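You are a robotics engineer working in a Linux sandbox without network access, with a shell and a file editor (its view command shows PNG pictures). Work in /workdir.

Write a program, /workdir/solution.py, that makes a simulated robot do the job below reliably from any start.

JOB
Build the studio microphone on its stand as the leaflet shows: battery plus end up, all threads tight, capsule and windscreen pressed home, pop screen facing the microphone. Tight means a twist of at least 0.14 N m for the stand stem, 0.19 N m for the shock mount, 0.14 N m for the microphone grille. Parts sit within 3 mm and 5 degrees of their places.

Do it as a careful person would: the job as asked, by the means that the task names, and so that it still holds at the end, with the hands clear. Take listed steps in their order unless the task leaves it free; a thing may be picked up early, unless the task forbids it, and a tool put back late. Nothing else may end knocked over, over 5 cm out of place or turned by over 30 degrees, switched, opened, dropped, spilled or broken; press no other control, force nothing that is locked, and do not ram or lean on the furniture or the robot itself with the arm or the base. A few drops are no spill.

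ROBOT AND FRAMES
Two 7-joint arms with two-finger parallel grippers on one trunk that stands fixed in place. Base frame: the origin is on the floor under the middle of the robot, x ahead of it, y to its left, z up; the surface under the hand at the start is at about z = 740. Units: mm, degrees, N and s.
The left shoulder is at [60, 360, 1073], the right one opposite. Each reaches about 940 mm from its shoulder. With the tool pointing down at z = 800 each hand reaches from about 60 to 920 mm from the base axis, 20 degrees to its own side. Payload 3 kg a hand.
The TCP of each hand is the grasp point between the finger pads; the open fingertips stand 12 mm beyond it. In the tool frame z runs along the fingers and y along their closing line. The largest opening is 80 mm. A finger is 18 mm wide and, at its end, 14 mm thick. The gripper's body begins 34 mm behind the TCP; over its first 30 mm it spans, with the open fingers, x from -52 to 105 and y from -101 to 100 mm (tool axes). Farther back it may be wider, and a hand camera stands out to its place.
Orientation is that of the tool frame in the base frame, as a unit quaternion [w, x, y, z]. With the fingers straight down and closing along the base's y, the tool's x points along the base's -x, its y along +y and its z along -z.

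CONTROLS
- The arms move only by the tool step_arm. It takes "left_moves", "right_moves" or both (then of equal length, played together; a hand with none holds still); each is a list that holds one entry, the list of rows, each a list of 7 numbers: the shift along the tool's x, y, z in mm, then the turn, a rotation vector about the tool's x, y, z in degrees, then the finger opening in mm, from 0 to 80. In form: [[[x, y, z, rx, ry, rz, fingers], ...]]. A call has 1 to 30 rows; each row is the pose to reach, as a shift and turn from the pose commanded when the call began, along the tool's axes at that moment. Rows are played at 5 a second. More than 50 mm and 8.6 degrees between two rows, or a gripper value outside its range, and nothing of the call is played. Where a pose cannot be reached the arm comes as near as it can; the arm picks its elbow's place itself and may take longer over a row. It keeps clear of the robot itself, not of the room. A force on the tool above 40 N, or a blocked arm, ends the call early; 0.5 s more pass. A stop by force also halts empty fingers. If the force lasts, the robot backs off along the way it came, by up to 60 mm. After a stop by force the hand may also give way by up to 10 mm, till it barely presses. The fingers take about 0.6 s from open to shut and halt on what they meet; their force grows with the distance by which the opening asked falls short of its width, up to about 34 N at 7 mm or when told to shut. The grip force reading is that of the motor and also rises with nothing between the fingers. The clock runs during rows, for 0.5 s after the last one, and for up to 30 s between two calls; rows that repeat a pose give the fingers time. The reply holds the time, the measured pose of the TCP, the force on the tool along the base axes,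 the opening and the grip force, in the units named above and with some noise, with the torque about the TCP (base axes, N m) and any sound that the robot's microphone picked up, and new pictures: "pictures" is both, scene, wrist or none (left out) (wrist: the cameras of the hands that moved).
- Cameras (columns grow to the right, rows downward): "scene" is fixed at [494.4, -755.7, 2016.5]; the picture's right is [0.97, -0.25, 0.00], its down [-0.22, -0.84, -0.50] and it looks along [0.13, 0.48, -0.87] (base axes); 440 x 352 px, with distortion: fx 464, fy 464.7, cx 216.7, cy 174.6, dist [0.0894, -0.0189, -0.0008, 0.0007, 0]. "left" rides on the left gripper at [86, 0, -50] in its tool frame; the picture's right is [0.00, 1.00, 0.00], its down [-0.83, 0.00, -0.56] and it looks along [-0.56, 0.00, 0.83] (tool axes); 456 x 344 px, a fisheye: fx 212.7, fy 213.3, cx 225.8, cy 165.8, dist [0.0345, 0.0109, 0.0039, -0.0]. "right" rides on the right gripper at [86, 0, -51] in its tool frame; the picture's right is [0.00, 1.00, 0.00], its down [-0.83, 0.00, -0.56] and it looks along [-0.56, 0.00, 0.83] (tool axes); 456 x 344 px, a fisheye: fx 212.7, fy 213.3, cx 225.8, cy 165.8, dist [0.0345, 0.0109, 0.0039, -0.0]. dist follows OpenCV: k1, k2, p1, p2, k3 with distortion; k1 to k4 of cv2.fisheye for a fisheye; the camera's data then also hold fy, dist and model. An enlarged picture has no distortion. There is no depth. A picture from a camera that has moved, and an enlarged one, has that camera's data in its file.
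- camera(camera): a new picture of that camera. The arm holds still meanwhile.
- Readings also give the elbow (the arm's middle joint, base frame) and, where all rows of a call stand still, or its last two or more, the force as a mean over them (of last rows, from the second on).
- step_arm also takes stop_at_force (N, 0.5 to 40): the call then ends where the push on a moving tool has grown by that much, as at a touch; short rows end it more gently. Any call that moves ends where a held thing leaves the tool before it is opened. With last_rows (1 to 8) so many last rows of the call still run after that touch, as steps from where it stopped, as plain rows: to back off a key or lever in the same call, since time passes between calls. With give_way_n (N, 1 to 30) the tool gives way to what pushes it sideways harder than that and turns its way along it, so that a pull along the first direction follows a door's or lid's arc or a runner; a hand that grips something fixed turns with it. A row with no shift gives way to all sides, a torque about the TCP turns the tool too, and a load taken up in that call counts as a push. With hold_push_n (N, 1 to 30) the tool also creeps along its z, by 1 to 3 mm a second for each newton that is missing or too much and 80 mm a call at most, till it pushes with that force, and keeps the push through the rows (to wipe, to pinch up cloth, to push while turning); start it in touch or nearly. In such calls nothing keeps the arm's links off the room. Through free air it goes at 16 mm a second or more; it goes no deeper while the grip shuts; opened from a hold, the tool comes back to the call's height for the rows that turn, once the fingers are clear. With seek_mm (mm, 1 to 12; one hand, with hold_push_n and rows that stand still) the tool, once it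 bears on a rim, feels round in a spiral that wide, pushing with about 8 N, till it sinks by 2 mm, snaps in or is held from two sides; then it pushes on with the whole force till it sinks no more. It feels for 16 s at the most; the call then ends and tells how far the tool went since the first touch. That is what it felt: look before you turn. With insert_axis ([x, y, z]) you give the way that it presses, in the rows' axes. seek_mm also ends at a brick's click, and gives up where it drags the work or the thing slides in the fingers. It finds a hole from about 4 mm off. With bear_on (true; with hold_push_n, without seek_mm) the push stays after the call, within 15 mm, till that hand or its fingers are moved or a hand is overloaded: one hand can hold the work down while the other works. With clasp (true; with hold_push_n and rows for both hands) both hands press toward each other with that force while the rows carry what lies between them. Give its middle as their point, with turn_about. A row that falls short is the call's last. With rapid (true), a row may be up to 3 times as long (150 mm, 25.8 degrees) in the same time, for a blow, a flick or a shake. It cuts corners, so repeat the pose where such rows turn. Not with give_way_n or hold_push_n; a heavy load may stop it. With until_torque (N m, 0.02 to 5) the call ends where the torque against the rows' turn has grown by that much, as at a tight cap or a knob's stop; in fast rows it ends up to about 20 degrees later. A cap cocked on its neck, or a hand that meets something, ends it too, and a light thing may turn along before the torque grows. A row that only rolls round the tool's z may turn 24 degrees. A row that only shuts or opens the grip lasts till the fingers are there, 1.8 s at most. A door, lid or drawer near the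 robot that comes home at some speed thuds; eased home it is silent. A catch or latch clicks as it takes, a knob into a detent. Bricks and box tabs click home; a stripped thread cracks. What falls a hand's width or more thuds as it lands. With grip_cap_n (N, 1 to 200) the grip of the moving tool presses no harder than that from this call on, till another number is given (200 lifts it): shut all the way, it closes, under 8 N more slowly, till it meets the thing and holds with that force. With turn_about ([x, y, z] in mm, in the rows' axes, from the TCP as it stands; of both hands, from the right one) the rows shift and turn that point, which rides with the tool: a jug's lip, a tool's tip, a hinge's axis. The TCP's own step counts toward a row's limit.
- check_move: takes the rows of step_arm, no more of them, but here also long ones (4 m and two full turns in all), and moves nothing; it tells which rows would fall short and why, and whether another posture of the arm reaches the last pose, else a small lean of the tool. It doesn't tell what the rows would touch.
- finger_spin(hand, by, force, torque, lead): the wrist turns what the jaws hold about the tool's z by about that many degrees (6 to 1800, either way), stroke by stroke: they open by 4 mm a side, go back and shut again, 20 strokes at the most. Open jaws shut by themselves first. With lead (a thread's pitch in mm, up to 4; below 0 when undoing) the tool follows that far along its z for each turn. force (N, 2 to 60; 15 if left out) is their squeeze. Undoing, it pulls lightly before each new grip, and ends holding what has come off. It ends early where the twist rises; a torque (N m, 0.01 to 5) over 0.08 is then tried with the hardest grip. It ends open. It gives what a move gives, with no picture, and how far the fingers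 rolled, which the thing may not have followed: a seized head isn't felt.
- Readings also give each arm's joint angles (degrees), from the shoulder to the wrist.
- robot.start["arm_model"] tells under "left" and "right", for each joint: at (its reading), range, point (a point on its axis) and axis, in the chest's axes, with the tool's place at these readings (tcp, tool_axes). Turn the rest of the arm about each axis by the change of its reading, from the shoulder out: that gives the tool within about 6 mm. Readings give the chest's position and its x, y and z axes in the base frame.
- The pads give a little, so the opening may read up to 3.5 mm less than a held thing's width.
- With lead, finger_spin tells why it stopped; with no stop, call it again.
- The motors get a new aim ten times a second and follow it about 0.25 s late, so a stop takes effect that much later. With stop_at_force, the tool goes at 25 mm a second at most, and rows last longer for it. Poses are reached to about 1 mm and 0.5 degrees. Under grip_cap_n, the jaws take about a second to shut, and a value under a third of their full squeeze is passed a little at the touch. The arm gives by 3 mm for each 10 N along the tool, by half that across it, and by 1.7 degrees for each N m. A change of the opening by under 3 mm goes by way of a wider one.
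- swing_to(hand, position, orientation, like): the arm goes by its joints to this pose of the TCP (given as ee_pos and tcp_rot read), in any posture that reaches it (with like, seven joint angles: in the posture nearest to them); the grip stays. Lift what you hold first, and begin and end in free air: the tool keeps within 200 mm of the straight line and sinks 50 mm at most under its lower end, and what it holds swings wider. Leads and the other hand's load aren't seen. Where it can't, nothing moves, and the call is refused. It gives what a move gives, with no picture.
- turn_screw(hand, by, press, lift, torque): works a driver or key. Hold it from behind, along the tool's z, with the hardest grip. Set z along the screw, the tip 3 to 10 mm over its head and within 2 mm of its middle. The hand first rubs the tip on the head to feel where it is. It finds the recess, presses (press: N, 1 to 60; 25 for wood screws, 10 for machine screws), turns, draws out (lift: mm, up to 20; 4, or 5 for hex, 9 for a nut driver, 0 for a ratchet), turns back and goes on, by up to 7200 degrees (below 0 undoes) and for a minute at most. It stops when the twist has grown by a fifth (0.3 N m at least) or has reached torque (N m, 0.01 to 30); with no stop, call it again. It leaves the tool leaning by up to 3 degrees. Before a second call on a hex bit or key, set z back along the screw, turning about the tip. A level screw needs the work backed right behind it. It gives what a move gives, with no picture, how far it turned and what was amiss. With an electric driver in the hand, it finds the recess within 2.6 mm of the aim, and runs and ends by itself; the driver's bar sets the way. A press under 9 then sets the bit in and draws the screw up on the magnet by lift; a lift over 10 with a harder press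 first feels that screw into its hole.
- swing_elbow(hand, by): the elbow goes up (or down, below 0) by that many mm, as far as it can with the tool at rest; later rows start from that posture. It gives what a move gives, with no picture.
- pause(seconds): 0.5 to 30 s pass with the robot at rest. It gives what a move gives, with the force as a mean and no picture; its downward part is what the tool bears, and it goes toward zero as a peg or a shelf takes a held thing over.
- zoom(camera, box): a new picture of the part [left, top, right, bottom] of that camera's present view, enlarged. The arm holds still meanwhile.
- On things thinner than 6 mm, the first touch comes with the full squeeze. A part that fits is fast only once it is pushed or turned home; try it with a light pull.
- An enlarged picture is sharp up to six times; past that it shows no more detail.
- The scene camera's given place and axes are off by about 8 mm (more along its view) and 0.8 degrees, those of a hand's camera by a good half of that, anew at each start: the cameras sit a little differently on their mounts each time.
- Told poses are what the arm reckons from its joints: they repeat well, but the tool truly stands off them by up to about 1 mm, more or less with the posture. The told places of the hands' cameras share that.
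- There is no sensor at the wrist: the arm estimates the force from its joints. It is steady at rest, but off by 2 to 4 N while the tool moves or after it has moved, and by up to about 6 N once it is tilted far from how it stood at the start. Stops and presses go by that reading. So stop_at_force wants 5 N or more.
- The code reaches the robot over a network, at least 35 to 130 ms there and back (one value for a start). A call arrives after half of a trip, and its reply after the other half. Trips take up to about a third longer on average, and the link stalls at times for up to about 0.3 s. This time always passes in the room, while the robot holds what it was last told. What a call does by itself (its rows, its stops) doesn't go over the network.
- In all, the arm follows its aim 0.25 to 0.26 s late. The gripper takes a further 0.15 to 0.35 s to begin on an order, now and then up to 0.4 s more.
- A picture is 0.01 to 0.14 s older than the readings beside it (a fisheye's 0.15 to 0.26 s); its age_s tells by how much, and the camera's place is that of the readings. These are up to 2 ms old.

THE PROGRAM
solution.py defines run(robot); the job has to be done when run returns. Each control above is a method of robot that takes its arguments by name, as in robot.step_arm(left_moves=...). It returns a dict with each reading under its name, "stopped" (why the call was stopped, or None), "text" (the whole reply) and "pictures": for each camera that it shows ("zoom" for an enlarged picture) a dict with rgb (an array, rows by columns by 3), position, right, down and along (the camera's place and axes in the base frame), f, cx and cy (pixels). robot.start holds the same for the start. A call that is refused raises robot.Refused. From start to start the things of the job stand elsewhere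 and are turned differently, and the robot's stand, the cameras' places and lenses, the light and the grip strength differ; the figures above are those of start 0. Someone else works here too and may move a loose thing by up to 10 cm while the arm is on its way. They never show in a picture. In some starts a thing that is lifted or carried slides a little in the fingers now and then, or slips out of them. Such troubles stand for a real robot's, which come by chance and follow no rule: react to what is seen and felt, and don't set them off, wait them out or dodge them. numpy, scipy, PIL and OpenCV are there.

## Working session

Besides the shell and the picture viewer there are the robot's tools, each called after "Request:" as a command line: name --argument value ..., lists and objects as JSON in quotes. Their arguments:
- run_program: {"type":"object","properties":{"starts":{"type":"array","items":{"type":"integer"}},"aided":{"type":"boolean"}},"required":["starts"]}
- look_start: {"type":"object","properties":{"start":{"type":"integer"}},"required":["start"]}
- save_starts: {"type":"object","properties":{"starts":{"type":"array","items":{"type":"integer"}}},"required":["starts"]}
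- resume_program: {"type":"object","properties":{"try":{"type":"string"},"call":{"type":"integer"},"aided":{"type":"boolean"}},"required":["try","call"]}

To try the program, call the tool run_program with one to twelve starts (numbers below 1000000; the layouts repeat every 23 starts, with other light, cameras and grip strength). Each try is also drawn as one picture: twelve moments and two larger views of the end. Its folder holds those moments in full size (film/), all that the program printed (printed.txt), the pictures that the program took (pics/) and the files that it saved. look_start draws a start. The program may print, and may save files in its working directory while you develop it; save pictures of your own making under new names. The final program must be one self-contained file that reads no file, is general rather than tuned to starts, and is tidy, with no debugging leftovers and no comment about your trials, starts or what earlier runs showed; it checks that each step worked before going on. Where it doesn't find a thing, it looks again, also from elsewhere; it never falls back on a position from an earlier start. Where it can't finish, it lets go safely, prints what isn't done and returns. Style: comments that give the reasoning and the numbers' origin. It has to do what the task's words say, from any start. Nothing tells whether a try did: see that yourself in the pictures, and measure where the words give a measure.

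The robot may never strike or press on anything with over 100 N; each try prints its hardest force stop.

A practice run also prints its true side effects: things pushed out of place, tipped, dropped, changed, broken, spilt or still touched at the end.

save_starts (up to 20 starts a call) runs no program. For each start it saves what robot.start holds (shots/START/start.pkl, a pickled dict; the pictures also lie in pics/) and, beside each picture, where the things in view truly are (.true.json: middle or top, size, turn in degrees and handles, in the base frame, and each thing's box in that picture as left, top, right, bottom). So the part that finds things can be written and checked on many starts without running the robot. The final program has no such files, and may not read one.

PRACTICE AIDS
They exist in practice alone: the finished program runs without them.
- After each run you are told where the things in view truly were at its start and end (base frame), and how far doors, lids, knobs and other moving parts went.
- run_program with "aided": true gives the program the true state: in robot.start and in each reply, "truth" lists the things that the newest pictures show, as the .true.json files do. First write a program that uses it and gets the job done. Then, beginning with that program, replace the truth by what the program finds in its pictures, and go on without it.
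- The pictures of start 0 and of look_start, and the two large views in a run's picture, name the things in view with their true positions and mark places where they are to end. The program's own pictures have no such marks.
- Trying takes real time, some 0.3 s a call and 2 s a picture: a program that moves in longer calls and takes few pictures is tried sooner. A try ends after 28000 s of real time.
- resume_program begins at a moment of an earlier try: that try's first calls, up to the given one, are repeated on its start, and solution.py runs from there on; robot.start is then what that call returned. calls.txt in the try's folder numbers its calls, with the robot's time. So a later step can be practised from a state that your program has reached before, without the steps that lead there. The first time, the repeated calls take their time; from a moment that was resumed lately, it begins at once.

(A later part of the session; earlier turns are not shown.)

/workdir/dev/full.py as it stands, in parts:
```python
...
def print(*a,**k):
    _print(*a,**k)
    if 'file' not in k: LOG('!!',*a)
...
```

View /workdir/runs/031_start9/pics/000_scene.png

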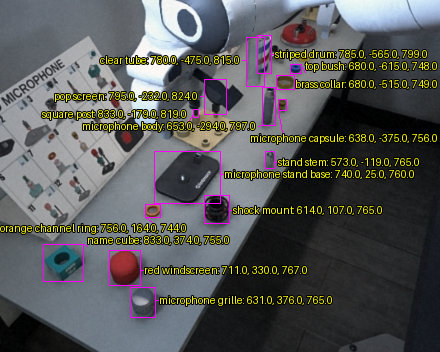

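```bash
cd /workdir && ls runs/029_start2 | head -80; grep -n -E '^(>>|!!|   #)' runs/029_start2/log.txt | cut -c1-230 | sed -n 1,140p
```

```text
calls.txt
film
film.png
fit_001.jpg
fit_002.jpg
fit_003.jpg
fit_004.jpg
fit_005.jpg
fit_006.jpg
fit_007.jpg
fit_008.jpg
fit_009.jpg
fit_010.jpg
fit_011.jpg
fit_012.jpg
fit_013.jpg
fit_014.jpg
fit_015.jpg
fit_016.jpg
fit_017.jpg
fit_018.jpg
fit_019.jpg
fit_020.jpg
fit_021.jpg
fit_022.jpg
fit_023.jpg
fit_024.jpg
fit_025.jpg
fit_026.jpg
log.txt
pics
printed.txt
solution.py
v
1:>> withdraw cpu 0
4:>> survey cpu 1
39:   # calibrate fit_001 [0.87] ('base', array([ 0.11, -8.35,  0.  ,  0.  , -0.  ,  0.36])) shift [-0.42 -0.07 -0.12]
51:   # calibrate fit_002 [0.89] ('base', array([ 0.66, -1.57,  0.  , -0.  , -0.  , -0.13])) shift [-0.28  0.16 -0.1 ]
55:   # find_leaflet leaflet [0.38] [1028.77 -220.33  740.  ] 11.0
56:   # find_leaflet leaflet [0.38] [1028.17 -220.28  740.  ] 10.9
57:   # find_leaflet leaflet [0.39] [999.34 -49.42 740.  ] 10.2
58:   # find_leaflet leaflet [0.58] [970.28 109.18 740.  ] 11.0
59:   # find_leaflet leaflet [0.82] [953.84 193.11 740.  ] 10.9
60:   # find_leaflet leaflet [0.84] [953.85 193.06 740.  ] 10.9
61:   # find_leaflet leaflet [0.71] [936.86 281.8  740.  ] 11.1
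62:   # base [740.66  22.36 740.  ] yaw -90.2 lean 0 true [740.0, 25.0] z740.0 yaw -90.0 tilt 0
63:   # parts stand [ 737.17 -256.06  739.51] yaw -58.5 lean 0 true [737.0, -253.0] z740.0 yaw -58.0 tilt 0
64:   # leaflet [953.85 193.06 740.  ] yaw 10.9 lean 30 None
65:   # stem [778.64 179.6  739.95] yaw 0.0 lean 0 true [779.0, 182.0] z740.0 yaw 60.0 tilt 0
66:   # shock mount [670.1  209.38 739.73] yaw -0.0 lean 0 true [670.0, 212.0] z740.0 yaw -148.0 tilt 0
67:   # body [627.78 -22.15 739.63] yaw 0.0 lean 0 true [627.0, -19.0] z740.0 yaw -18.0 tilt 0
68:   # name cube [851.49 289.42 739.67] yaw 62.9 lean 0 true [851.0, 287.0] z740.0 yaw -27.0 tilt 0
69:   # battery [ 831.28 -100.54  740.  ] yaw -0.0 lean 0 true [833.0, -99.0] z740.0 yaw -99.0 tilt 0
70:   # ring [773.35 397.79 739.86] yaw 0.0 lean 0 true [773.0, 397.0] z740.0 yaw 44.0 tilt 0
71:   # capsule [605.42 -73.18 739.95] yaw -0.0 lean 0 true [605.0, -71.0] z740.0 yaw -103.0 tilt 0
72:   # grille [667.17 350.08 739.97] yaw 0.0 lean 0 true [667.0, 349.0] z740.0 yaw -48.0 tilt 0
73:   # windscreen [577.55 399.83 739.87] yaw -0.0 lean 0 true [577.0, 400.0] z740.0 yaw -71.0 tilt 0
74:   # post [ 772.3  -240.77  748.43] yaw -58.7 lean 0 true [772.0, -239.0] z749.0 yaw -58.0 tilt 0
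75:   # pop screen [ 776.86 -306.14  770.57] yaw -58.4 lean 0 true [777.0, -304.0] z771.0 yaw -58.0 tilt 0
76:   # mounts [-4.72  2.27 -6.99  0.32 -0.56 -0.3 ] [-2.74 -6.25 -4.75 -0.04 -0.27  0.05]
78:>> CK add stem 51
79:>> fit stem left cost 15 pick [778.64 179.6  769.95 -15.     0.  ] place [740.74  47.36 795.   -30.18   0.  ] lift 0 tcp [ 0.  0. 30.] op 36 cpu 75
80:>> pick stem left cost 15 pick [778.64 179.6  769.95 -15.     0.  ] place [740.74  47.36 795.   -30.18   0.  ] lift 0 tcp [ 0.  0. 30.] op 36 cpu 75
84:   # pick fit_003 [0.5] ('stem', array([-1.64,  2.63, -0.22, -0.  , -0.  ,  0.  ])) shift [ 0. -0.  0.]
91:   # check_unmoved base [0.91] [739.38  23.22 739.38] -90.2
92:   # check_unmoved battery [0.88] [831.13 -99.4  739.89] -0.0
95:>> look_at_stack    cpu 76
98:   # align fit_004 [0.9  0.85] ('stem', array([ 1.79,  0.66, -0.32,  0.4 , -0.06,  0.  ])) ('base', array([ 0.39, -0.11, -0.37,  0.  , -0.  , -0.01])) shift [-1.17  2.59 -0.89]
99:   # off [ 3.14 -1.81 21.17] lean 0.2 skew 0.0 held_at [-1.82  0.87  0.32] true [743.0, 48.0] z793.0 yaw 45.0 tilt 0
101:>> look_at_stack    cpu 77
104:   # align fit_005 [0.87 0.79] ('stem', array([ 0.45, -0.06, -0.16,  0.03,  0.08, -0.  ])) ('base', array([ 0.16, -0.16,  0.03,  0.  , -0.  ,  0.04])) shift [-0.4   2.86 -1.04]
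105:   # off [ 0.73 -0.8   3.8 ] lean 0.8 skew 0.0 held_at [-0.41 -0.04  0.16] true [740.0, 49.0] z775.0 yaw 46.0 tilt 1
110:>> find_on_mate  stem cpu 79
111:>> look_at_stack    cpu 79
114:   # find_on_mate stem [0.41] [739.83  49.11 758.59] -90.1
115:   # find_on_mate stem [0.7] [739.8   49.04 764.18] -90.1
116:   # find_on_mate stem [0.4] [739.86  49.18 767.81] -90.1
117:   # on mate fit_006 ('level 25.32 (seat 20.0 stop 25.0)', array([-0.27, -0.05, -0.  ]), 'skew 0.0') true [740.0, 50.0] z765.0 yaw 46.0 tilt 0 base [740.01  24.09 738.86] true [740.0, 25.0] z740.0 yaw -90.0 tilt 0
119:>> CK screw stem 74
123:>> look_at_stack    cpu 80
125:   # screw fit_007 [0.66] ('stem', array([-0.04, -0.22, -0.28, -0.  , -0.  ,  0.  ])) shift [0. 0. 0.]
207:>> find_on_mate  stem cpu 81
208:>> look_at_stack    cpu 81
210:   # find_on_mate stem [0.57] [739.6   49.14 759.02] -90.1
211:   # find_on_mate stem [0.35] [739.42  49.29 762.53] -90.1
212:   # find_on_mate stem [0.43] [739.59  49.13 771.43] -90.1
213:   # on mate fit_008 ('level 20.16 (seat 20.0 stop 25.0)', array([-0.07, -0.35, -0.  ]), 'skew 0.0') true [739.0, 50.0] z760.0 yaw 46.0 tilt 0 base [739.61  24.49 738.86] true [739.0, 25.0] z740.0 yaw -89.0 tilt 0
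214:!! in place: stem
216:>> CK add shock mount 161
217:>> fit shock mount left cost 12 pick [670.1  209.38 783.73 -15.    -0.  ] place [739.67  49.49 848.7  -30.14   0.  ] lift 0 tcp [ 0.  0. 44.] op 72 cpu 81
218:>> pick shock mount left cost 12 pick [670.1  209.38 783.73 -15.    -0.  ] place [739.67  49.49 848.7  -30.14   0.  ] lift 0 tcp [ 0.  0. 44.] op 72 cpu 81
222:   # pick fit_009 [0.8] ('shock mount', array([ 0.42,  2.18, -0.83, -0.  , -0.  ,  0.  ])) shift [-0. -0.  0.]
229:   # check_unmoved base [0.91] [738.63  24.52 739.64] -89.3
232:>> look_at_stack    cpu 83
235:   # align fit_010 [0.78 0.77] ('shock mount', array([ 0.14,  0.27,  0.11, -0.37,  0.14,  0.  ])) ('stem', array([ 0.28, -0.35, -0.17, -0.  , -0.  , -0.  ])) shift [-1.43  2.19 -0.35]
236:   # off [ 0.64  1.26 20.79] lean 0.6 skew 0.0 held_at [-0.04 -0.02 -0.11] true [740.0, 51.0] z831.0 yaw -164.0 tilt 1
238:>> look_at_stack    cpu 84
241:   # align fit_011 [0.76 0.77] ('shock mount', array([-0.13, -0.03,  0.23, -0.06, -0.08,  0.  ])) ('stem', array([ 0.07, -0.34, -0.12, -0.  , -0.  ,  0.  ])) shift [-1.56  1.56  0.08]
242:   # off [-0.24 -0.75  3.94] lean 0.7 skew 0.0 held_at [ 0.07 -0.07 -0.23] true [739.0, 50.0] z814.0 yaw -164.0 tilt 1
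248:>> find_on_mate  shock mount cpu 86
249:>> look_at_stack    cpu 86
252:   # find_on_mate shock mount [0.77] [738.8   49.9  803.96] -90.1
253:   # find_on_mate shock mount [0.78] [738.71  49.98 804.09] -90.1
254:   # find_on_mate shock mount [0.47] [738.79  50.05 808.69] -90.1
255:   # on mate fit_012 ('level 44.79 (seat 39.7 stop 44.7)', array([-0.5 ,  0.38,  0.  ]), 'skew 0.0') true [739.0, 50.0] z805.0 yaw -164.0 tilt 0 base [738.81  25.29 739.6 ] true [739.0, 25.0] z740.0 yaw -89.0 tilt 0
257:>> CK screw shock mount 185
261:>> look_at_stack    cpu 89
263:   # screw fit_013 [0.78] ('shock mount', array([ 0.03, -0.31, -0.32,  0.  ,  0.  ,  0.  ])) shift [-0.  0.  0.]
364:>> find_on_mate  shock mount cpu 90
365:>> look_at_stack    cpu 90
367:   # find_on_mate shock mount [0.73] [738.95  49.53 799.25] -90.1
368:   # find_on_mate shock mount [0.43] [738.95  49.51 803.72] -90.1
369:   # find_on_mate shock mount [0.36] [738.55  50.11 806.68] -90.1
370:   # on mate fit_014 ('level 39.94 (seat 39.7 stop 44.7)', array([ 0.13, -0.07,  0.  ]), 'skew 0.0') true [739.0, 50.0] z800.0 yaw -164.0 tilt 0 base [738.41  25.29 739.6 ] true [739.0, 25.0] z740.0 yaw -89.0 tilt 0
371:!! in place: shock mount
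373:>> CK add body 291
374:>> fit body right cost 9 pick [627.78 -22.15 827.63  30.     0.  ] place [738.47  50.29 905.3   44.86   0.  ] lift 0 tcp [ 0.  0. 88.] op 44 cpu 92
375:>> pick body right cost 9 pick [627.78 -22.15 827.63  30.     0.  ] place [738.47  50.29 905.3   44.86   0.  ] lift 0 tcp [ 0.  0. 88.] op 44 cpu 92
381:   # pick fit_015 [0.91] ('body', array([-0.15, -0.2 , -0.5 , -0.  , -0.  , -0.  ])) shift [0. 0. 0.]
389:>> look_at_stack    cpu 92
392:   # align fit_016 [0.97 0.8 ] ('body', array([-0.19, -1.47,  0.75, -0.36, -0.09,  0.  ])) ('shock mount', array([-0.08, -0.31,  0.4 , -0.  , -0.  , -0.  ])) shift [-1.18 -0.47  1.01]
393:   # off [ 1.17  0.5  20.6 ] lean 0.6 skew 0.0 held_at [ 0.04 -2.02 -0.75] true [739.0, 51.0] z870.0 yaw -3.0 tilt 0
395:>> look_at_stack    cpu 94
398:   # align fit_017 [0.98 0.79] ('body', array([0.54, 0.35, 0.73, 0.11, 0.08, 0.  ])) ('shock mount', array([-0.13, -0.07,  0.45, -0.  , -0.  , -0.  ])) shift [-0.55 -0.81  1.08]
399:   # off [-0.38  0.38  3.97] lean 0.2 skew 0.0 held_at [-0.42  0.52 -0.73] true [739.0, 51.0] z854.0 yaw -3.0 tilt 0
405:>> find_on_mate  body cpu 96
406:>> look_at_stack    cpu 96
409:   # find_on_mate body [0.9] [738.77  48.13 817.32] -90.1
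410:   # find_on_mate body [0.68] [738.84  48.15 823.04] -90.1
411:   # find_on_mate body [0.59] [738.87  48.13 830.62] -90.1
412:   # find_on_mate body [0.6] [738.88  48.11 835.94] -90.1
413:   # find_on_mate body [0.58] [738.88  48.12 842.18] -90.1
414:   # find_on_mate body [0.62] [738.88  48.11 848.42] -90.1
415:   # on mate fit_018 ('level 16.37 (seat 17.6 stop 17.6)', array([-0.28,  0.22,  0.  ]), 'skew 0.0') true [739.0, 51.0] z817.0 yaw -3.0 tilt 0 base [739.21  23.29 740.4 ] true [739.0, 25.0] z740.0 yaw -89.0 tilt 0
416:!! in place: body
418:>> CK add name cube 316
419:>> fit name cube left cost 48 pick [851.49 289.42 769.67 -27.12  -0.  ] place [739.27  48.29 903.5   -0.14   0.  ] lift 24 tcp [ 0.  0. 30.] op 64 cpu 101
420:>> pick name cube left cost 48 pick [851.49 289.42 769.67 -27.12  -0.  ] place [739.27  48.29 903.5   -0.14   0.  ] lift 24 tcp [ 0.  0. 30.] op 64 cpu 101
427:   # pick fit_019 [1.] ('name cube', array([ 0.07, -3.04, -0.94,  0.  ,  0.  , -0.1 ])) shift [-0.  0.  0.]
435:>> look_at_stack    cpu 102
438:   # align fit_020 [0.97 0.93] ('name cube', array([-0.07,  0.55, -0.24, -0.11, -0.17,  0.  ])) ('body', array([-0.35,  0.11, -1.21, -0.  , -0.  , -0.  ])) shift [-1.07  2.16 -0.4 ]
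439:   # off [ 0.42 -1.01 21.3 ] lean 0.1 skew -0.1 held_at [-0.02  0.49  0.24] true [739.0, 49.0] z954.0 yaw 0.0 tilt 0
441:>> look_at_stack    cpu 103
444:   # align fit_021 [0.97 0.92] ('name cube', array([ 0.33,  0.08,  0.26,  0.02, -0.04,  0.  ])) ('body', array([-0.27,  0.36,  0.09, -0.  , -0.  , -0.  ])) shift [-1.11  1.57  0.03]
445:   # off [ 0.33 -0.38  4.37] lean 0.1 skew 0.5 held_at [-0.35  0.09 -0.26] true [739.0, 50.0] z937.0 yaw 1.0 tilt 0
451:>> find_on_mate  name cube cpu 105
452:>> look_at_stack    cpu 105
455:   # find_on_mate name cube [0.97] [738.19  49.95 849.32] -90.0
456:   # find_on_mate name cube [0.97] [738.18  49.94 849.34] -90.0
457:   # find_on_mate name cube [0.34] [738.19  49.89 861.83] -90.3
458:   # find_on_mate name cube [0.31] [738.12  49.87 867.13] -90.4
459:   # find_on_mate name cube [0.25] [738.17  49.85 876.03] -88.4
460:   # find_on_mate name cube [0.36] [738.17  49.97 879.39] -90.0
461:   # find_on_mate name cube [0.36] [738.11  49.86 879.49] -90.0
462:   # find_on_mate name cube [0.19] [738.01  50.1  894.03] -95.2
463:   # find_on_mate name cube [0.18] [737.84  49.94 895.18] -95.8
464:   # find_on_mate name cube [0.22] [737.76  50.03 902.  ] -100.3
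465:   # find_on_mate name cube [0.2] [737.8   49.86 904.5 ] -93.0
466:   # find_on_mate name cube [0.19] [737.86  49.84 912.49] -98.0
467:   # find_on_mate name cube [0.23] [737.81  49.89 920.99] -86.1
468:   # find_on_mate name cube [0.21] [738.04  49.89 929.17] -85.6
469:   # find_on_mate name cube [0.21] [737.81  49.86 929.64] -86.2
470:   # on mate fit_022 ('level 33.15 (seat 32.2 stop 32.2)', array([ 0.33, -0.02,  0.  ]), 'skew 0.1') true [739.0, 51.0] z850.0 yaw 0.0 tilt 0 base [738.41  24.49 740.  ] true [739.0, 25.0] z740.0 yaw -89.0 tilt 0
471:!! in place: name cube
473:>> CK add battery 342
474:>> fit battery right cost 33 pick [ 831.28 -100.54  789.     15.     10.  ] place [738.47  49.49 948.    44.86  10.  ] lift 26 tcp [ 0.  0. 49.] op 28 cpu 115
475:>> pick battery right cost 33 pick [ 831.28 -100.54  789.     15.     10.  ] place [738.47  49.49 948.    44.86  10.  ] lift 26 tcp [ 0.  0. 49.] op 28 cpu 115
481:   # check_unmoved base [0.67] [739.63  21.99 739.62] -89.1
482:   # check_unmoved battery [0.92] [ 832.84 -102.02  739.98] -0.0
485:   # pick fit_023 [0.72] ('battery', array([ 0.03, -1.48, -0.38, -0.  , -0.  ,  0.  ])) shift [-0.  0.  0.]
492:>> look_at_stack    cpu 116
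495:   # align fit_024 [0.74 0.94] ('battery', array([ 1.44, -1.26, -0.32, -0.03, -0.07,  0.  ])) ('body', array([-0.18, -0.  , -0.03, -0.  , -0.  , -0.  ])) shift [-0.83 -1.13  0.61]
496:   # off [ 1.26  1.04 21.24] lean 0.4 skew 0.0 held_at [-1.41 -1.28  0.57] true [740.0, 51.0] z954.0 yaw -70.0 tilt 1
498:>> look_at_stack    cpu 117
```

```bash
cd /workdir && grep -n -E '^(>>|!!|   #)' runs/029_start2/log.txt | cut -c1-200 | sed -n 141,190p; tail -25 runs/029_start2/log.txt | cut -c1-200; ls runs/029_start2/v | tail -15
cat > tmp/x.py <<'E'
import pickle,glob,cv2,numpy as np
fs=sorted(glob.glob('/workdir/runs/029_start2/v/0*.pkl'))[-6:]
ims=[]
for f in fs:
    d=pickle.load(open(f,'rb')); im=cv2.imdecode(d['png'],1)[::-1,::-1,::-1].copy(); cv2.putText(im,f[-8:-4]+d['side'],(3,20),0,.6,(0,255,255)); ims.append(cv2.resize(im,(456,456)))
cv2.imwrite('/workdir/tmp/m.jpg',np.vstack([np.hstack(ims[:3]),np.hstack(ims[3:])]))
E
python3 tmp/x.py
```

```text
501:   # align fit_025 [0.78 0.91] ('battery', array([-0.39, -0.13,  0.31,  0.37,  0.17, -0.  ])) ('body', array([ 0.03,  0.1 , -0.4 , -0.  , -0.  ,  0.  ])) shift [-1.16 -1.43  0.19]
502:   # off [ 0.04 -0.08  3.94] lean 0.4 skew 0.0 held_at [ 0.48  0.19 -0.39] true [739.0, 50.0] z936.0 yaw -70.0 tilt 1
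507:>> find_on_mate  battery cpu 118
508:>> look_at_stack    cpu 118
511:   # find_on_mate battery [0.45] [739.09  48.41 872.87] -90.1
512:   # find_on_mate battery [0.73] [739.3   48.29 882.37] -90.1
513:   # find_on_mate battery [0.71] [738.95  48.52 882.59] -90.1
514:   # find_on_mate battery [0.27] [738.9   48.27 887.11] -90.1
515:   # find_on_mate battery [0.21] [739.08  48.24 895.08] -90.1
516:   # find_on_mate battery [0.2] [738.98  48.51 904.59] -90.1
517:   # find_on_mate battery [0.29] [738.93  48.57 907.5 ] -90.1
518:   # find_on_mate battery [0.16] [738.84  48.51 910.88] -90.1
519:   # find_on_mate battery [0.13] [739.09  48.37 921.33] -90.1
520:   # find_on_mate battery [0.11] [739.13  48.35 926.4 ] -90.1
521:   # find_on_mate battery [0.14] [739.15  48.41 932.97] -90.1
522:   # on mate fit_026 ('level 65.11 (seat 55.7 stop 55.7)', array([ 0.18, -0.1 ,  0.  ]), 'skew 0.0') true [738.0, 51.0] z873.0 yaw -70.0 tilt 0 base [739.21  23.29 740.4 ] true [739.0, 25.0] z740.
523:!! setback: no hand can take the battery where it is
524:>> withdraw cpu 141
531:>> survey cpu 142
552:   # base [739.04  22.44 740.  ] yaw -89.4 lean 0 true [739.0, 25.0] z740.0 yaw -89.0 tilt 0
553:   # parts stand [ 736.78 -255.98  739.34] yaw -58.4 lean 0 true [737.0, -253.0] z740.0 yaw -58.0 tilt 0
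554:   # leaflet [953.85 193.06 740.  ] yaw 10.9 lean 30 None
555:   # stem [738.78  47.44 760.  ] yaw -89.4 lean 0 true [739.0, 50.0] z760.0 yaw 46.0 tilt 0
556:   # shock mount [738.78  47.44 799.7 ] yaw -89.4 lean 0 true [739.0, 50.0] z800.0 yaw -164.0 tilt 0
557:   # body [738.78  47.44 817.3 ] yaw -89.4 lean 0 true [739.0, 51.0] z817.0 yaw -3.0 tilt 0
558:   # name cube [738.78  47.44 849.5 ] yaw -89.4 lean 0 true [739.0, 51.0] z850.0 yaw 0.0 tilt 0
559:   # battery [738.64  47.59 882.38] yaw -90.1 lean 0 true [738.0, 51.0] z873.0 yaw -70.0 tilt 0
560:   # ring [772.77 396.54 739.78] yaw -0.0 lean 0 true [773.0, 397.0] z740.0 yaw 44.0 tilt 0
561:   # capsule [604.37 -72.84 739.97] yaw -0.0 lean 0 true [605.0, -71.0] z740.0 yaw -103.0 tilt 0
562:   # grille [666.41 347.86 739.91] yaw 0.0 lean 0 true [667.0, 349.0] z740.0 yaw -48.0 tilt 0
563:   # windscreen [576.97 399.73 739.68] yaw -0.0 lean 0 true [577.0, 400.0] z740.0 yaw -71.0 tilt 0
564:   # post [ 772.01 -240.94  748.21] yaw -58.1 lean 0 true [772.0, -239.0] z749.0 yaw -58.0 tilt 0
565:   # pop screen [ 776.99 -305.96  770.57] yaw -58.2 lean 0 true [777.0, -304.0] z771.0 yaw -58.0 tilt 0
566:   # mounts [-4.72  2.27 -6.99  0.32 -0.56 -0.3 ] [-2.74 -6.25 -4.75 -0.04 -0.27  0.05]
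567:!! setback: no hand can take the battery where it is
568:>> withdraw cpu 168
569:>> survey cpu 168
592:   # base [737.58  24.29 740.  ] yaw -89.3 lean 0 true [739.0, 25.0] z740.0 yaw -89.0 tilt 0
593:   # parts stand [ 736.71 -255.79  739.33] yaw -58.7 lean 0 true [737.0, -253.0] z740.0 yaw -58.0 tilt 0
594:   # leaflet [953.85 193.06 740.  ] yaw 10.9 lean 30 None
595:   # stem [737.26  49.29 760.  ] yaw -89.3 lean 0 true [739.0, 50.0] z760.0 yaw 46.0 tilt 0
596:   # shock mount [737.26  49.29 799.7 ] yaw -89.3 lean 0 true [739.0, 50.0] z800.0 yaw -164.0 tilt 0
597:   # body [737.26  49.29 817.3 ] yaw -89.3 lean 0 true [739.0, 51.0] z817.0 yaw -3.0 tilt 0
598:   # name cube [737.26  49.29 849.5 ] yaw -89.3 lean 0 true [739.0, 51.0] z850.0 yaw 0.0 tilt 0
599:   # battery [738.05  50.56 882.28] yaw -90.1 lean 0 true [738.0, 51.0] z873.0 yaw -70.0 tilt 0
600:   # ring [772.96 395.74 739.7 ] yaw -0.0 lean 0 true [773.0, 397.0] z740.0 yaw 44.0 tilt 0
601:   # capsule [604.87 -73.5  739.93] yaw -0.0 lean 0 true [605.0, -71.0] z740.0 yaw -103.0 tilt 0
602:   # grille [665.95 348.77 739.87] yaw 0.0 lean 0 true [667.0, 349.0] z740.0 yaw -48.0 tilt 0
603:   # windscreen [577.44 399.2  739.5 ] yaw -0.0 lean 0 true [577.0, 400.0] z740.0 yaw -71.0 tilt 0
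604:   # post [ 772.48 -240.51  748.2 ] yaw -58.9 lean 0 true [772.0, -239.0] z749.0 yaw -58.0 tilt 0
468 step_ r 873.5 [529.2, -420.0, 1099.7] F [-0.4, -1.1, 0.7] T -0.06 w 39.9 [1, -14, -7, 130, -2, 64, -6]
469 zoom r
470 step_ r 875.5 [530.5, -239.9, 1099.6] F [0.0, -2.1, 0.3] T 0.04 w 39.9 [9, -12, 5, 127, 1, 65, 14]
471 zoom r
472 step_ r 877.5 [529.4, -60.5, 1100.7] F [-0.4, -1.3, -0.3] T 0.1 w 39.9 [17, 0, 16, 114, 0, 66, 33]
473 zoom r
474 step_ r 882.2 [400.0, -540.1, 1079.2] F [-0.1, -0.8, 1.4] T 0.1 w 39.9 [-7, -31, -20, 146, -11, 64, -19]
   # base [737.28  24.14 740.  ] yaw -89.3 lean 0 true [739.0, 25.0] z740.0 yaw -89.0 tilt 0
   # parts stand [ 737.19 -256.17  739.  ] yaw -58.4 lean 0 true [737.0, -253.0] z740.0 yaw -58.0 tilt 0
   # leaflet [953.85 193.06 740.  ] yaw 10.9 lean 30 None
   # stem [736.99  49.14 760.  ] yaw -89.3 lean 0 true [739.0, 50.0] z760.0 yaw 46.0 tilt 0
   # shock mount [736.99  49.14 799.7 ] yaw -89.3 lean 0 true [739.0, 50.0] z800.0 yaw -164.0 tilt 0
   # body [736.99  49.14 817.3 ] yaw -89.3 lean 0 true [739.0, 51.0] z817.0 yaw -3.0 tilt 0
   # name cube [736.99  49.14 849.5 ] yaw -89.3 lean 0 true [739.0, 51.0] z850.0 yaw 0.0 tilt 0
   # battery [737.07  50.   882.16] yaw -90.1 lean 0 true [738.0, 51.0] z873.0 yaw -70.0 tilt 0
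   # ring [773.05 395.01 739.46] yaw -0.0 lean 0 true [773.0, 397.0] z740.0 yaw 44.0 tilt 0
   # capsule [604.71 -72.85 739.75] yaw -0.0 lean 0 true [605.0, -71.0] z740.0 yaw -103.0 tilt 0
   # grille [665.66 347.96 739.69] yaw 0.0 lean 0 true [667.0, 349.0] z740.0 yaw -48.0 tilt 0
   # windscreen [577.19 398.57 739.07] yaw -0.0 lean 0 true [577.0, 400.0] z740.0 yaw -71.0 tilt 0
   # post [ 772.54 -240.96  747.86] yaw -58.8 lean 0 true [772.0, -239.0] z749.0 yaw -58.0 tilt 0
   # pop screen [ 777.18 -306.05  770.47] yaw -58.3 lean 0 true [777.0, -304.0] z771.0 yaw -58.0 tilt 0
   # mounts [-4.72  2.27 -6.99  0.32 -0.56 -0.3 ] [-2.74 -6.25 -4.75 -0.04 -0.27  0.05]
!! setback: no hand can take the battery where it is
>> withdraw cpu 264
!! not done: battery, ring, capsule, grille, windscreen, post, pop screen
0457.pkl
0459.pkl
0461.pkl
0463.pkl
0467.pkl
0469.pkl
0471.pkl
0473.pkl
ck_add_battery.pkl
ck_add_body.pkl
ck_add_cube.pkl
ck_add_mount.pkl
ck_add_stem.pkl
ck_screw_mount.pkl
ck_screw_stem.pkl
```

View /workdir/tmp/m.jpg

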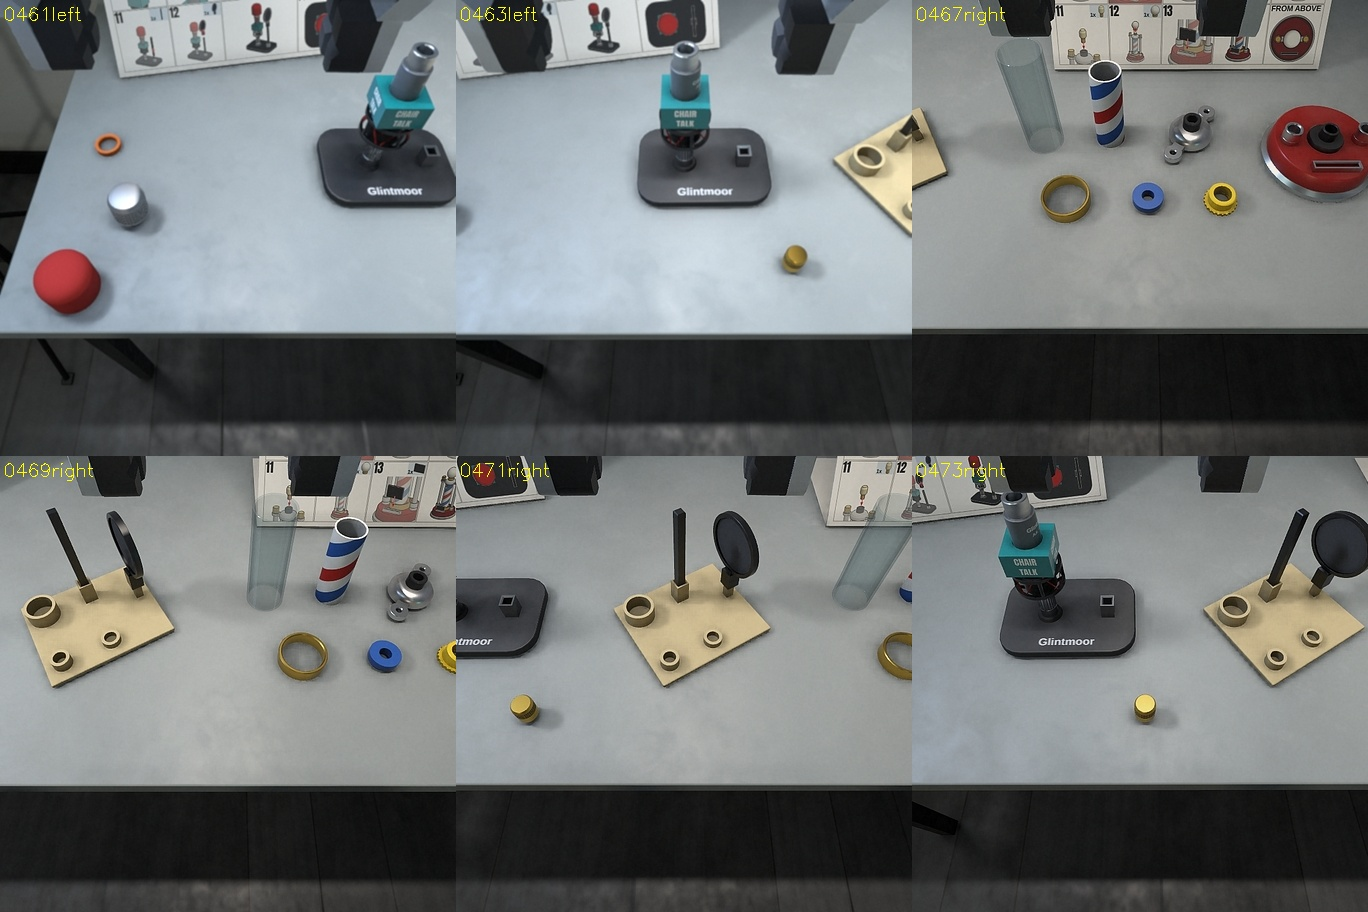

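```bash
cd /workdir && ls runs/029_start2/v | tr '\n' ' '; cat > dev/vv.py <<'E'
"""vv.py dir cols n... : montage of raw zooms"""
import pickle,sys,cv2,numpy as np
d,cols=sys.argv[1],int(sys.argv[2]); ims=[]
for n in sys.argv[3:]:
    q=pickle.load(open('%s/v/%04d.pkl'%(d,int(n)),'rb')); im=cv2.imdecode(q['png'],1)[::-1,::-1,::-1].copy(); cv2.putText(im,n+q['side'],(3,20),0,.6,(0,255,255)); ims.append(cv2.resize(im,(456,456)))
while len(ims)%cols: ims.append(ims[0]*0)
cv2.imwrite('/workdir/tmp/m.jpg',np.vstack([np.hstack(ims[i:i+cols]) for i in range(0,len(ims),cols)]))
E
grep -n -B3 -A3 'find_on_mate  battery\|find_on_mate  name cube' runs/029_start2/log.txt | grep zoom
```

```text
0004.pkl 0006.pkl 0007.pkl 0009.pkl 0010.pkl 0012.pkl 0013.pkl 0017.pkl 0019.pkl 0020.pkl 0022.pkl 0023.pkl 0025.pkl 0026.pkl 0030.pkl 0032.pkl 0034.pkl 0036.pkl 0041.pkl 0043.pkl 0045.pkl 0047.pkl 0054.pkl 0060.pkl 0063.pkl 0064.pkl 0066.pkl 0067.pkl 0072.pkl 0073.pkl 0078.pkl 0160.pkl 0164.pkl 0170.pkl 0173.pkl 0174.pkl 0176.pkl 0177.pkl 0183.pkl 0184.pkl 0189.pkl 0290.pkl 0296.pkl 0304.pkl 0305.pkl 0307.pkl 0308.pkl 0314.pkl 0315.pkl 0322.pkl 0330.pkl 0331.pkl 0333.pkl 0334.pkl 0340.pkl 0341.pkl 0347.pkl 0349.pkl 0356.pkl 0357.pkl 0359.pkl 0360.pkl 0365.pkl 0366.pkl 0374.pkl 0376.pkl 0378.pkl 0380.pkl 0384.pkl 0386.pkl 0388.pkl 0390.pkl 0394.pkl 0396.pkl 0398.pkl 0400.pkl 0405.pkl 0407.pkl 0409.pkl 0411.pkl 0416.pkl 0418.pkl 0420.pkl 0422.pkl 0426.pkl 0428.pkl 0430.pkl 0432.pkl 0435.pkl 0437.pkl 0439.pkl 0441.pkl 0446.pkl 0448.pkl 0450.pkl 0452.pkl 0457.pkl 0459.pkl 0461.pkl 0463.pkl 0467.pkl 0469.pkl 0471.pkl 0473.pkl ck_add_battery.pkl ck_add_body.pkl ck_add_cube.pkl ck_add_mount.pkl ck_add_stem.pkl ck_screw_mount.pkl ck_screw_stem.pkl 453-340 zoom l
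454-341 zoom r
509-365 zoom r
510-366 zoom l
```

```bash
cd /workdir && python3 dev/vv.py runs/029_start2 3 340 341 359 365 366 360
```

```text
(no output)
```

View /workdir/tmp/m.jpg

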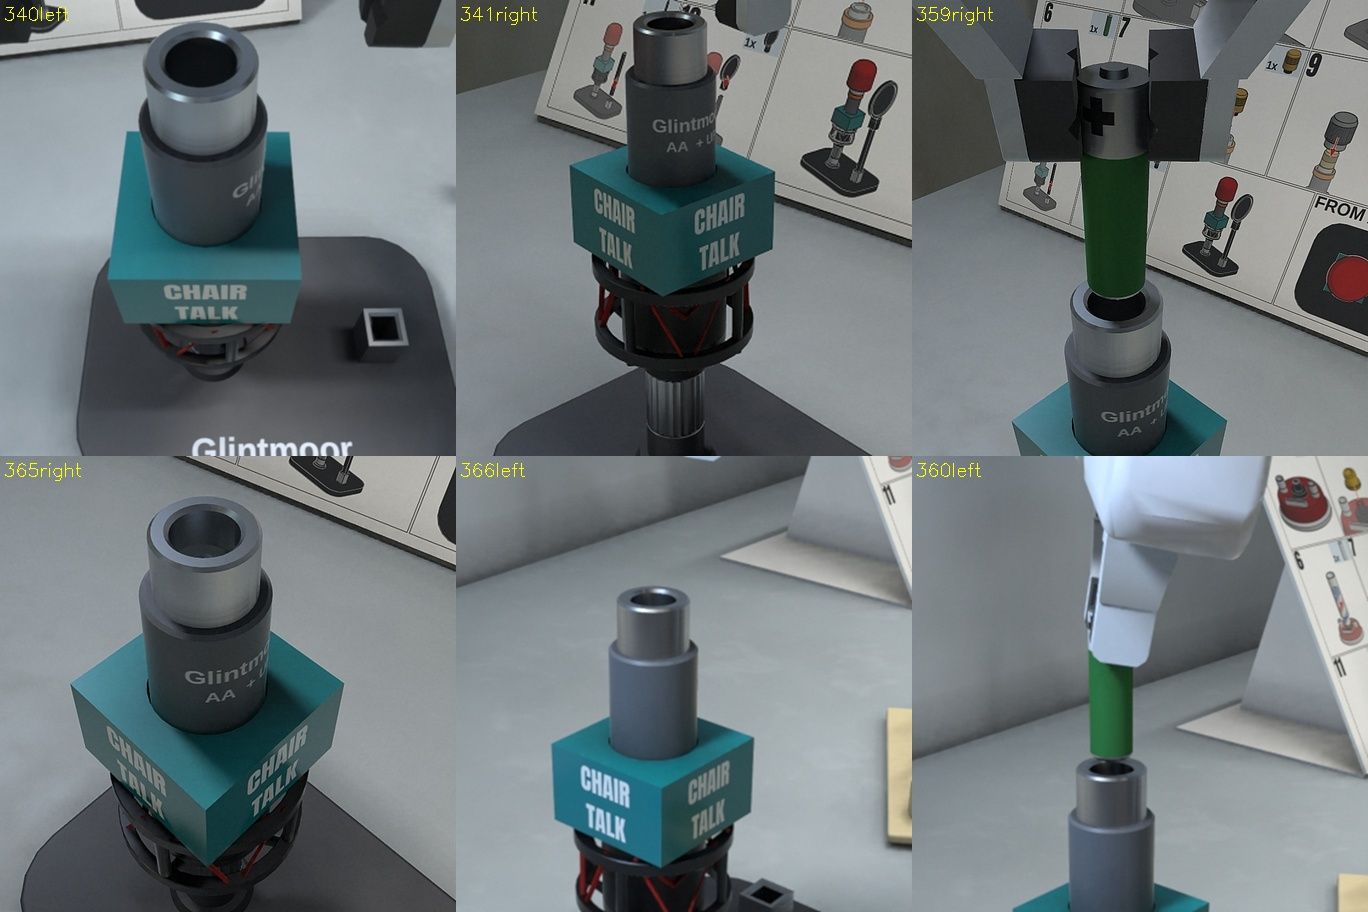

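```bash
cd /workdir && sed -n '126,206p;264,363p' runs/029_start2/log.txt | awk '{print $1,$4,$5,$6,$7,"T",$13,"w",$15,"j7",$22,$23,$24,$25,$26,$27,$28,$29,$30,$31,$32,$33}' | sed -n '20,81p;105,181p' | cut -c1-110; python3 -c "
import json;T=json.load(open('tmp/truth.json'))
print([tuple(T[str(s)]['microphone stand base']['centre'][:2]) for s in range(23) if 'microphone stand base' in T[str(s)]])"
```

```text
98 207.8 [739.4, 48.8, 792.7] T 0.23 w 20.7 j7 -3]           
99 208.7 [739.4, 48.8, 792.6] T 0.12 w 20.7 j7 -5]           
100 209.6 [739.4, 48.8, 792.6] T 0.15 w 20.7 j7 -7]           
101 210.6 [739.4, 48.6, 792.5] T 0.06 w 20.7 j7 -8]           
102 211.5 [739.4, 48.6, 792.5] T 0.13 w 20.7 j7 -10]           
103 212.4 [739.4, 48.6, 792.5] T 0.2 w 20.7 j7 -12]           
104 213.4 [739.4, 48.6, 792.5] T 0.14 w 20.7 j7 -14]           
105 214.3 [739.3, 48.6, 792.5] T 0.08 w 20.7 j7 -16]           
106 215.3 [739.3, 48.5, 792.5] T 0.17 w 20.7 j7 -18]           
107 216.2 [739.3, 48.5, 792.5] T 0.28 w 20.7 j7 -19]           
108 217.1 [739.3, 48.5, 792.5] T 0.39 w 20.7 j7 -21]           
109 218.1 [739.3, 48.5, 792.5] T 0.17 w 20.7 j7 -23]           
110 219.0 [739.2, 48.5, 792.5] T 0.12 w 20.7 j7 -25]           
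111 219.9 [739.2, 48.5, 792.4] T 0.1 w 20.7 j7 -27]           
112 220.9 [739.2, 48.5, 792.4] T 0.18 w 20.7 j7 -28]           
113 221.8 [739.2, 48.4, 792.4] T 0.18 w 20.7 j7 -30]           
114 222.8 [739.2, 48.4, 792.4] T 0.26 w 20.7 j7 -32]           
115 223.7 [739.1, 48.4, 792.4] T 0.22 w 20.7 j7 -34]           
116 224.8 [739.7, 49.4, 792.9] T 0.24 w 33.9 j7 -34]           
117 226.6 [739.3, 49.9, 792.7] T 0.25 w 33.9 j7 90]           
118 227.9 [738.9, 49.7, 792.9] T 0.15 w 21.6 j7 89]           
119 233.6 [738.7, 49.0, 792.1] T 0.24 w 21.6 j7 -65] stopped in row 16 (left hand): the torque grew by the
120 235.0 [738.8, 49.0, 792.1] T 0.2 w 33.6 j7 -65]           
121 236.4 [738.7, 49.0, 792.2] T 0.01 w 33.6 j7 3]           
122 237.8 [738.9, 49.3, 792.1] T 0.04 w 21.0 j7 2]           
123 238.7 [738.9, 49.3, 792.1] T 0.15 w 20.7 j7 0]           
124 239.7 [738.9, 49.3, 792.1] T 0.12 w 20.7 j7 -1]           
125 240.6 [738.9, 49.3, 792.1] T 0.25 w 20.7 j7 -3]           
126 241.5 [738.9, 49.3, 792.1] T 0.2 w 20.7 j7 -5]           
127 242.5 [738.9, 49.3, 792.1] T 0.19 w 20.7 j7 -7]           
128 243.4 [738.9, 49.3, 792.1] T 0.1 w 20.7 j7 -9]           
129 244.3 [738.9, 49.3, 792.1] T 0.13 w 20.7 j7 -10]           
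130 245.3 [738.9, 49.3, 792.1] T 0.15 w 20.7 j7 -12]           
131 246.2 [738.9, 49.3, 792.1] T 0.23 w 20.7 j7 -14]           
132 247.1 [738.9, 49.3, 792.1] T 0.15 w 20.7 j7 -16]           
133 248.1 [738.9, 49.3, 792.0] T 0.11 w 20.7 j7 -18]           
134 249.0 [738.9, 49.3, 792.0] T 0.16 w 20.7 j7 -19]           
135 249.9 [738.9, 49.3, 792.0] T 0.15 w 20.7 j7 -21]           
136 250.9 [738.8, 49.3, 792.0] T 0.11 w 20.7 j7 -23]           
137 251.8 [738.8, 49.3, 792.0] T 0.05 w 20.7 j7 -25]           
138 252.8 [738.8, 49.3, 792.0] T 0.14 w 20.7 j7 -27]           
139 253.7 [738.8, 49.3, 792.0] T 0.07 w 20.7 j7 -29]           
140 254.6 [738.8, 49.3, 792.0] T 0.17 w 20.7 j7 -30]           
141 255.6 [738.8, 49.3, 792.0] T 0.14 w 20.7 j7 -32]           
142 256.5 [738.8, 49.3, 792.0] T 0.05 w 20.7 j7 -34]           
143 257.7 [738.8, 49.3, 792.0] T 0.09 w 33.9 j7 -34]           
144 259.4 [739.0, 48.7, 792.0] T 0.13 w 33.9 j7 90]           
145 260.7 [738.4, 48.8, 791.8] T 0.28 w 21.6 j7 90]           
146 264.5 [738.8, 49.8, 791.0] T 0.3 w 21.6 j7 -85]           
147 265.6 [738.6, 48.1, 791.0] T 0.26 w 33.6 j7 -85]           
148 267.7 [738.0, 49.2, 790.9] T 0.17 w 33.6 j7 90]           
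149 269.3 [738.2, 48.7, 790.8] T 0.28 w 21.0 j7 90]           
150 273.2 [738.7, 49.3, 790.1] T 0.0 w 21.0 j7 -80] stopped in row 16 (left hand): the torque grew by the
151 274.8 [738.8, 49.5, 790.1] T 0.11 w 33.9 j7 -80]           
152 276.1 [739.3, 50.8, 790.5] T 0.08 w 33.9 j7 3]           
153 277.3 [738.5, 49.4, 790.4] T 0.26 w 21.0 j7 2]           
154 278.2 [738.6, 49.4, 790.4] T 0.43 w 20.7 j7 1]           
155 279.2 [738.6, 49.4, 790.4] T 0.21 w 20.7 j7 -1]           
156 280.1 [738.8, 49.3, 790.4] T 0.47 w 21.0 j7 -2]           
157 281.0 [739.0, 49.2, 790.4] T 0.78 w 21.0 j7 -4]           
158 282.5 [738.7, 49.8, 790.2] T 0.29 w 33.9 j7 -5]           
159 284.0 [738.5, 49.6, 840.5] T 0.16 w 33.9 j7 -5]           
213 374.4 [739.1, 48.9, 846.8] T 0.08 w 57.6 j7 -4]           
214 375.3 [739.1, 48.9, 846.8] T 0.07 w 57.6 j7 -6]           
215 376.3 [739.0, 48.9, 846.8] T 0.12 w 57.6 j7 -8]           
216 377.2 [739.0, 48.9, 846.7] T 0.12 w 57.6 j7 -10]           
217 378.1 [739.0, 48.9, 846.7] T 0.14 w 57.6 j7 -12]           
218 379.1 [739.0, 48.9, 846.7] T 0.19 w 57.6 j7 -14]           
219 380.0 [739.0, 48.9, 846.7] T 0.24 w 57.6 j7 -16]           
220 381.0 [739.0, 48.9, 846.7] T 0.26 w 57.6 j7 -17]           
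221 381.9 [739.0, 48.9, 846.7] T 0.32 w 57.6 j7 -19]           
222 382.8 [739.0, 48.9, 846.7] T 0.21 w 57.6 j7 -21]           
223 383.8 [738.9, 48.9, 846.7] T 0.24 w 57.6 j7 -23]           
224 384.7 [738.9, 48.9, 846.7] T 0.09 w 57.6 j7 -25]           
225 385.7 [738.9, 48.9, 846.7] T 0.21 w 57.6 j7 -27]           
226 386.6 [738.9, 48.9, 846.7] T 0.41 w 57.6 j7 -29]           
227 387.5 [738.9, 48.9, 846.7] T 0.24 w 57.6 j7 -30]           
228 388.5 [738.9, 48.9, 846.6] T 0.29 w 57.6 j7 -32]           
229 389.4 [738.9, 48.9, 846.6] T 0.32 w 57.6 j7 -34]           
230 390.6 [738.9, 48.9, 846.7] T 0.25 w 69.6 j7 -34]           
231 392.3 [739.0, 49.5, 847.2] T 0.18 w 69.6 j7 91]           
232 394.2 [738.8, 49.4, 847.0] T 0.26 w 56.7 j7 91]           
233 398.5 [738.6, 49.1, 846.5] T 0.3 w 55.8 j7 -86]           
234 399.6 [739.2, 49.8, 846.4] T 0.23 w 69.9 j7 -85]           
235 401.9 [738.8, 49.3, 846.4] T 0.14 w 69.9 j7 91]           
236 403.6 [738.8, 49.0, 846.6] T 0.23 w 57.6 j7 91]           
237 406.4 [738.6, 49.3, 846.3] T 0.2 w 57.6 j7 23] stopped in row 8 (left hand): the torque grew by the
238 407.4 [738.7, 49.3, 846.3] T 0.24 w 69.6 j7 23]           
239 408.1 [738.3, 48.8, 846.6] T 0.09 w 69.6 j7 2]           
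240 409.8 [738.6, 49.4, 846.5] T 0.28 w 57.6 j7 2]           
241 410.8 [738.6, 49.4, 846.5] T 0.31 w 57.6 j7 1]           
242 411.7 [738.6, 49.4, 846.4] T 0.22 w 57.6 j7 -1]           
243 412.6 [738.6, 49.4, 846.4] T 0.15 w 57.6 j7 -3]           
244 413.6 [738.6, 49.4, 846.4] T 0.22 w 57.6 j7 -5]           
245 414.5 [738.6, 49.4, 846.4] T 0.27 w 57.6 j7 -7]           
246 415.5 [738.6, 49.4, 846.4] T 0.28 w 57.6 j7 -8]           
247 416.4 [738.6, 49.3, 846.4] T 0.23 w 57.6 j7 -10]           
248 417.3 [738.6, 49.4, 846.4] T 0.3 w 57.6 j7 -12]           
249 418.3 [738.6, 49.4, 846.4] T 0.4 w 57.6 j7 -14]           
250 419.2 [738.6, 49.4, 846.4] T 0.29 w 57.6 j7 -16]           
251 420.1 [738.6, 49.4, 846.4] T 0.28 w 57.6 j7 -18]           
252 421.1 [738.6, 49.4, 846.4] T 0.28 w 57.6 j7 -19]           
253 422.0 [738.6, 49.3, 846.4] T 0.14 w 57.6 j7 -22]           
254 423.0 [738.6, 49.4, 846.3] T 0.18 w 57.6 j7 -23]           
255 423.9 [738.6, 49.4, 846.3] T 0.11 w 57.6 j7 -25]           
256 424.9 [738.6, 49.4, 846.3] T 0.31 w 57.6 j7 -27]           
257 425.8 [738.6, 49.4, 846.3] T 0.28 w 57.6 j7 -29]           
258 426.7 [738.6, 49.4, 846.3] T 0.18 w 57.6 j7 -31]           
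259 427.7 [738.6, 49.4, 846.3] T 0.25 w 57.6 j7 -32]           
260 428.6 [738.6, 49.4, 846.3] T 0.15 w 57.6 j7 -34]           
261 429.7 [738.6, 49.4, 846.3] T 0.17 w 69.6 j7 -34]           
262 431.5 [738.6, 50.1, 845.9] T 0.21 w 69.6 j7 91]           
263 433.2 [738.4, 49.7, 846.0] T 0.2 w 57.0 j7 90]           
264 437.2 [738.5, 49.2, 845.4] T 0.01 w 55.8 j7 -43] stopped in row 14 (left hand): the torque grew by the
265 438.2 [738.5, 49.2, 845.3] T 0.17 w 69.9 j7 -43]           
266 439.3 [738.3, 49.1, 845.5] T 0.27 w 69.9 j7 3]           
267 441.1 [738.4, 49.2, 845.1] T 0.24 w 57.3 j7 3]           
268 442.0 [738.4, 49.3, 845.1] T 0.5 w 57.3 j7 2]           
269 442.9 [738.4, 49.3, 845.1] T 0.52 w 57.3 j7 0]           
270 443.9 [738.4, 49.3, 845.1] T 0.38 w 57.3 j7 -2]           
271 444.8 [738.4, 49.3, 845.1] T 0.45 w 57.3 j7 -4]           
272 445.8 [738.4, 49.3, 845.1] T 0.55 w 57.6 j7 -6]           
273 446.7 [738.4, 49.3, 845.1] T 0.57 w 57.6 j7 -8]           
274 447.6 [738.4, 49.3, 845.1] T 0.48 w 57.6 j7 -9]           
275 448.6 [738.4, 49.3, 845.1] T 0.43 w 57.6 j7 -11]           
276 449.5 [738.4, 49.3, 845.1] T 0.4 w 57.6 j7 -13]           
277 450.4 [738.5, 49.3, 845.2] T 0.24 w 57.3 j7 -15]           
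278 452.1 [738.4, 49.3, 845.2] T 0.11 w 57.0 j7 -17]           
279 453.0 [738.5, 49.3, 845.2] T 0.37 w 56.7 j7 -19]           
280 453.9 [738.5, 49.2, 845.2] T 0.26 w 56.4 j7 -21]           
281 454.9 [738.5, 49.2, 845.2] T 0.27 w 56.1 j7 -22]           
282 455.8 [738.5, 49.2, 845.2] T 0.54 w 55.8 j7 -24]           
283 456.8 [738.5, 49.2, 845.2] T 0.44 w 55.8 j7 -26]           
284 457.7 [738.5, 49.2, 845.2] T 0.52 w 55.8 j7 -28]           
285 458.6 [738.5, 49.2, 845.2] T 0.61 w 56.1 j7 -29]           
286 459.6 [738.5, 49.2, 845.2] T 0.71 w 56.4 j7 -31]           
287 460.5 [738.5, 49.1, 845.3] T 0.84 w 56.7 j7 -33]           
288 461.9 [738.6, 49.2, 845.3] T 0.34 w 69.9 j7 -34]           
289 463.4 [738.4, 48.9, 895.4] T 0.25 w 69.9 j7 -34]           
[(740.0, 25.0), (740.0, 25.0), (740.0, 75.0), (740.0, -25.0), (740.0, 75.0), (740.0, -25.0), (740.0, 25.0), (740.0, 75.0), (790.0, 25.0), (790.0, 25.0), (740.0, 175.0), (740.0, 25.0), (740.0, 25.0), (740.0, -25.0), (740.0, 25.0), (740.0, 75.0), (740.0, 75.0), (740.0, -25.0)]
```

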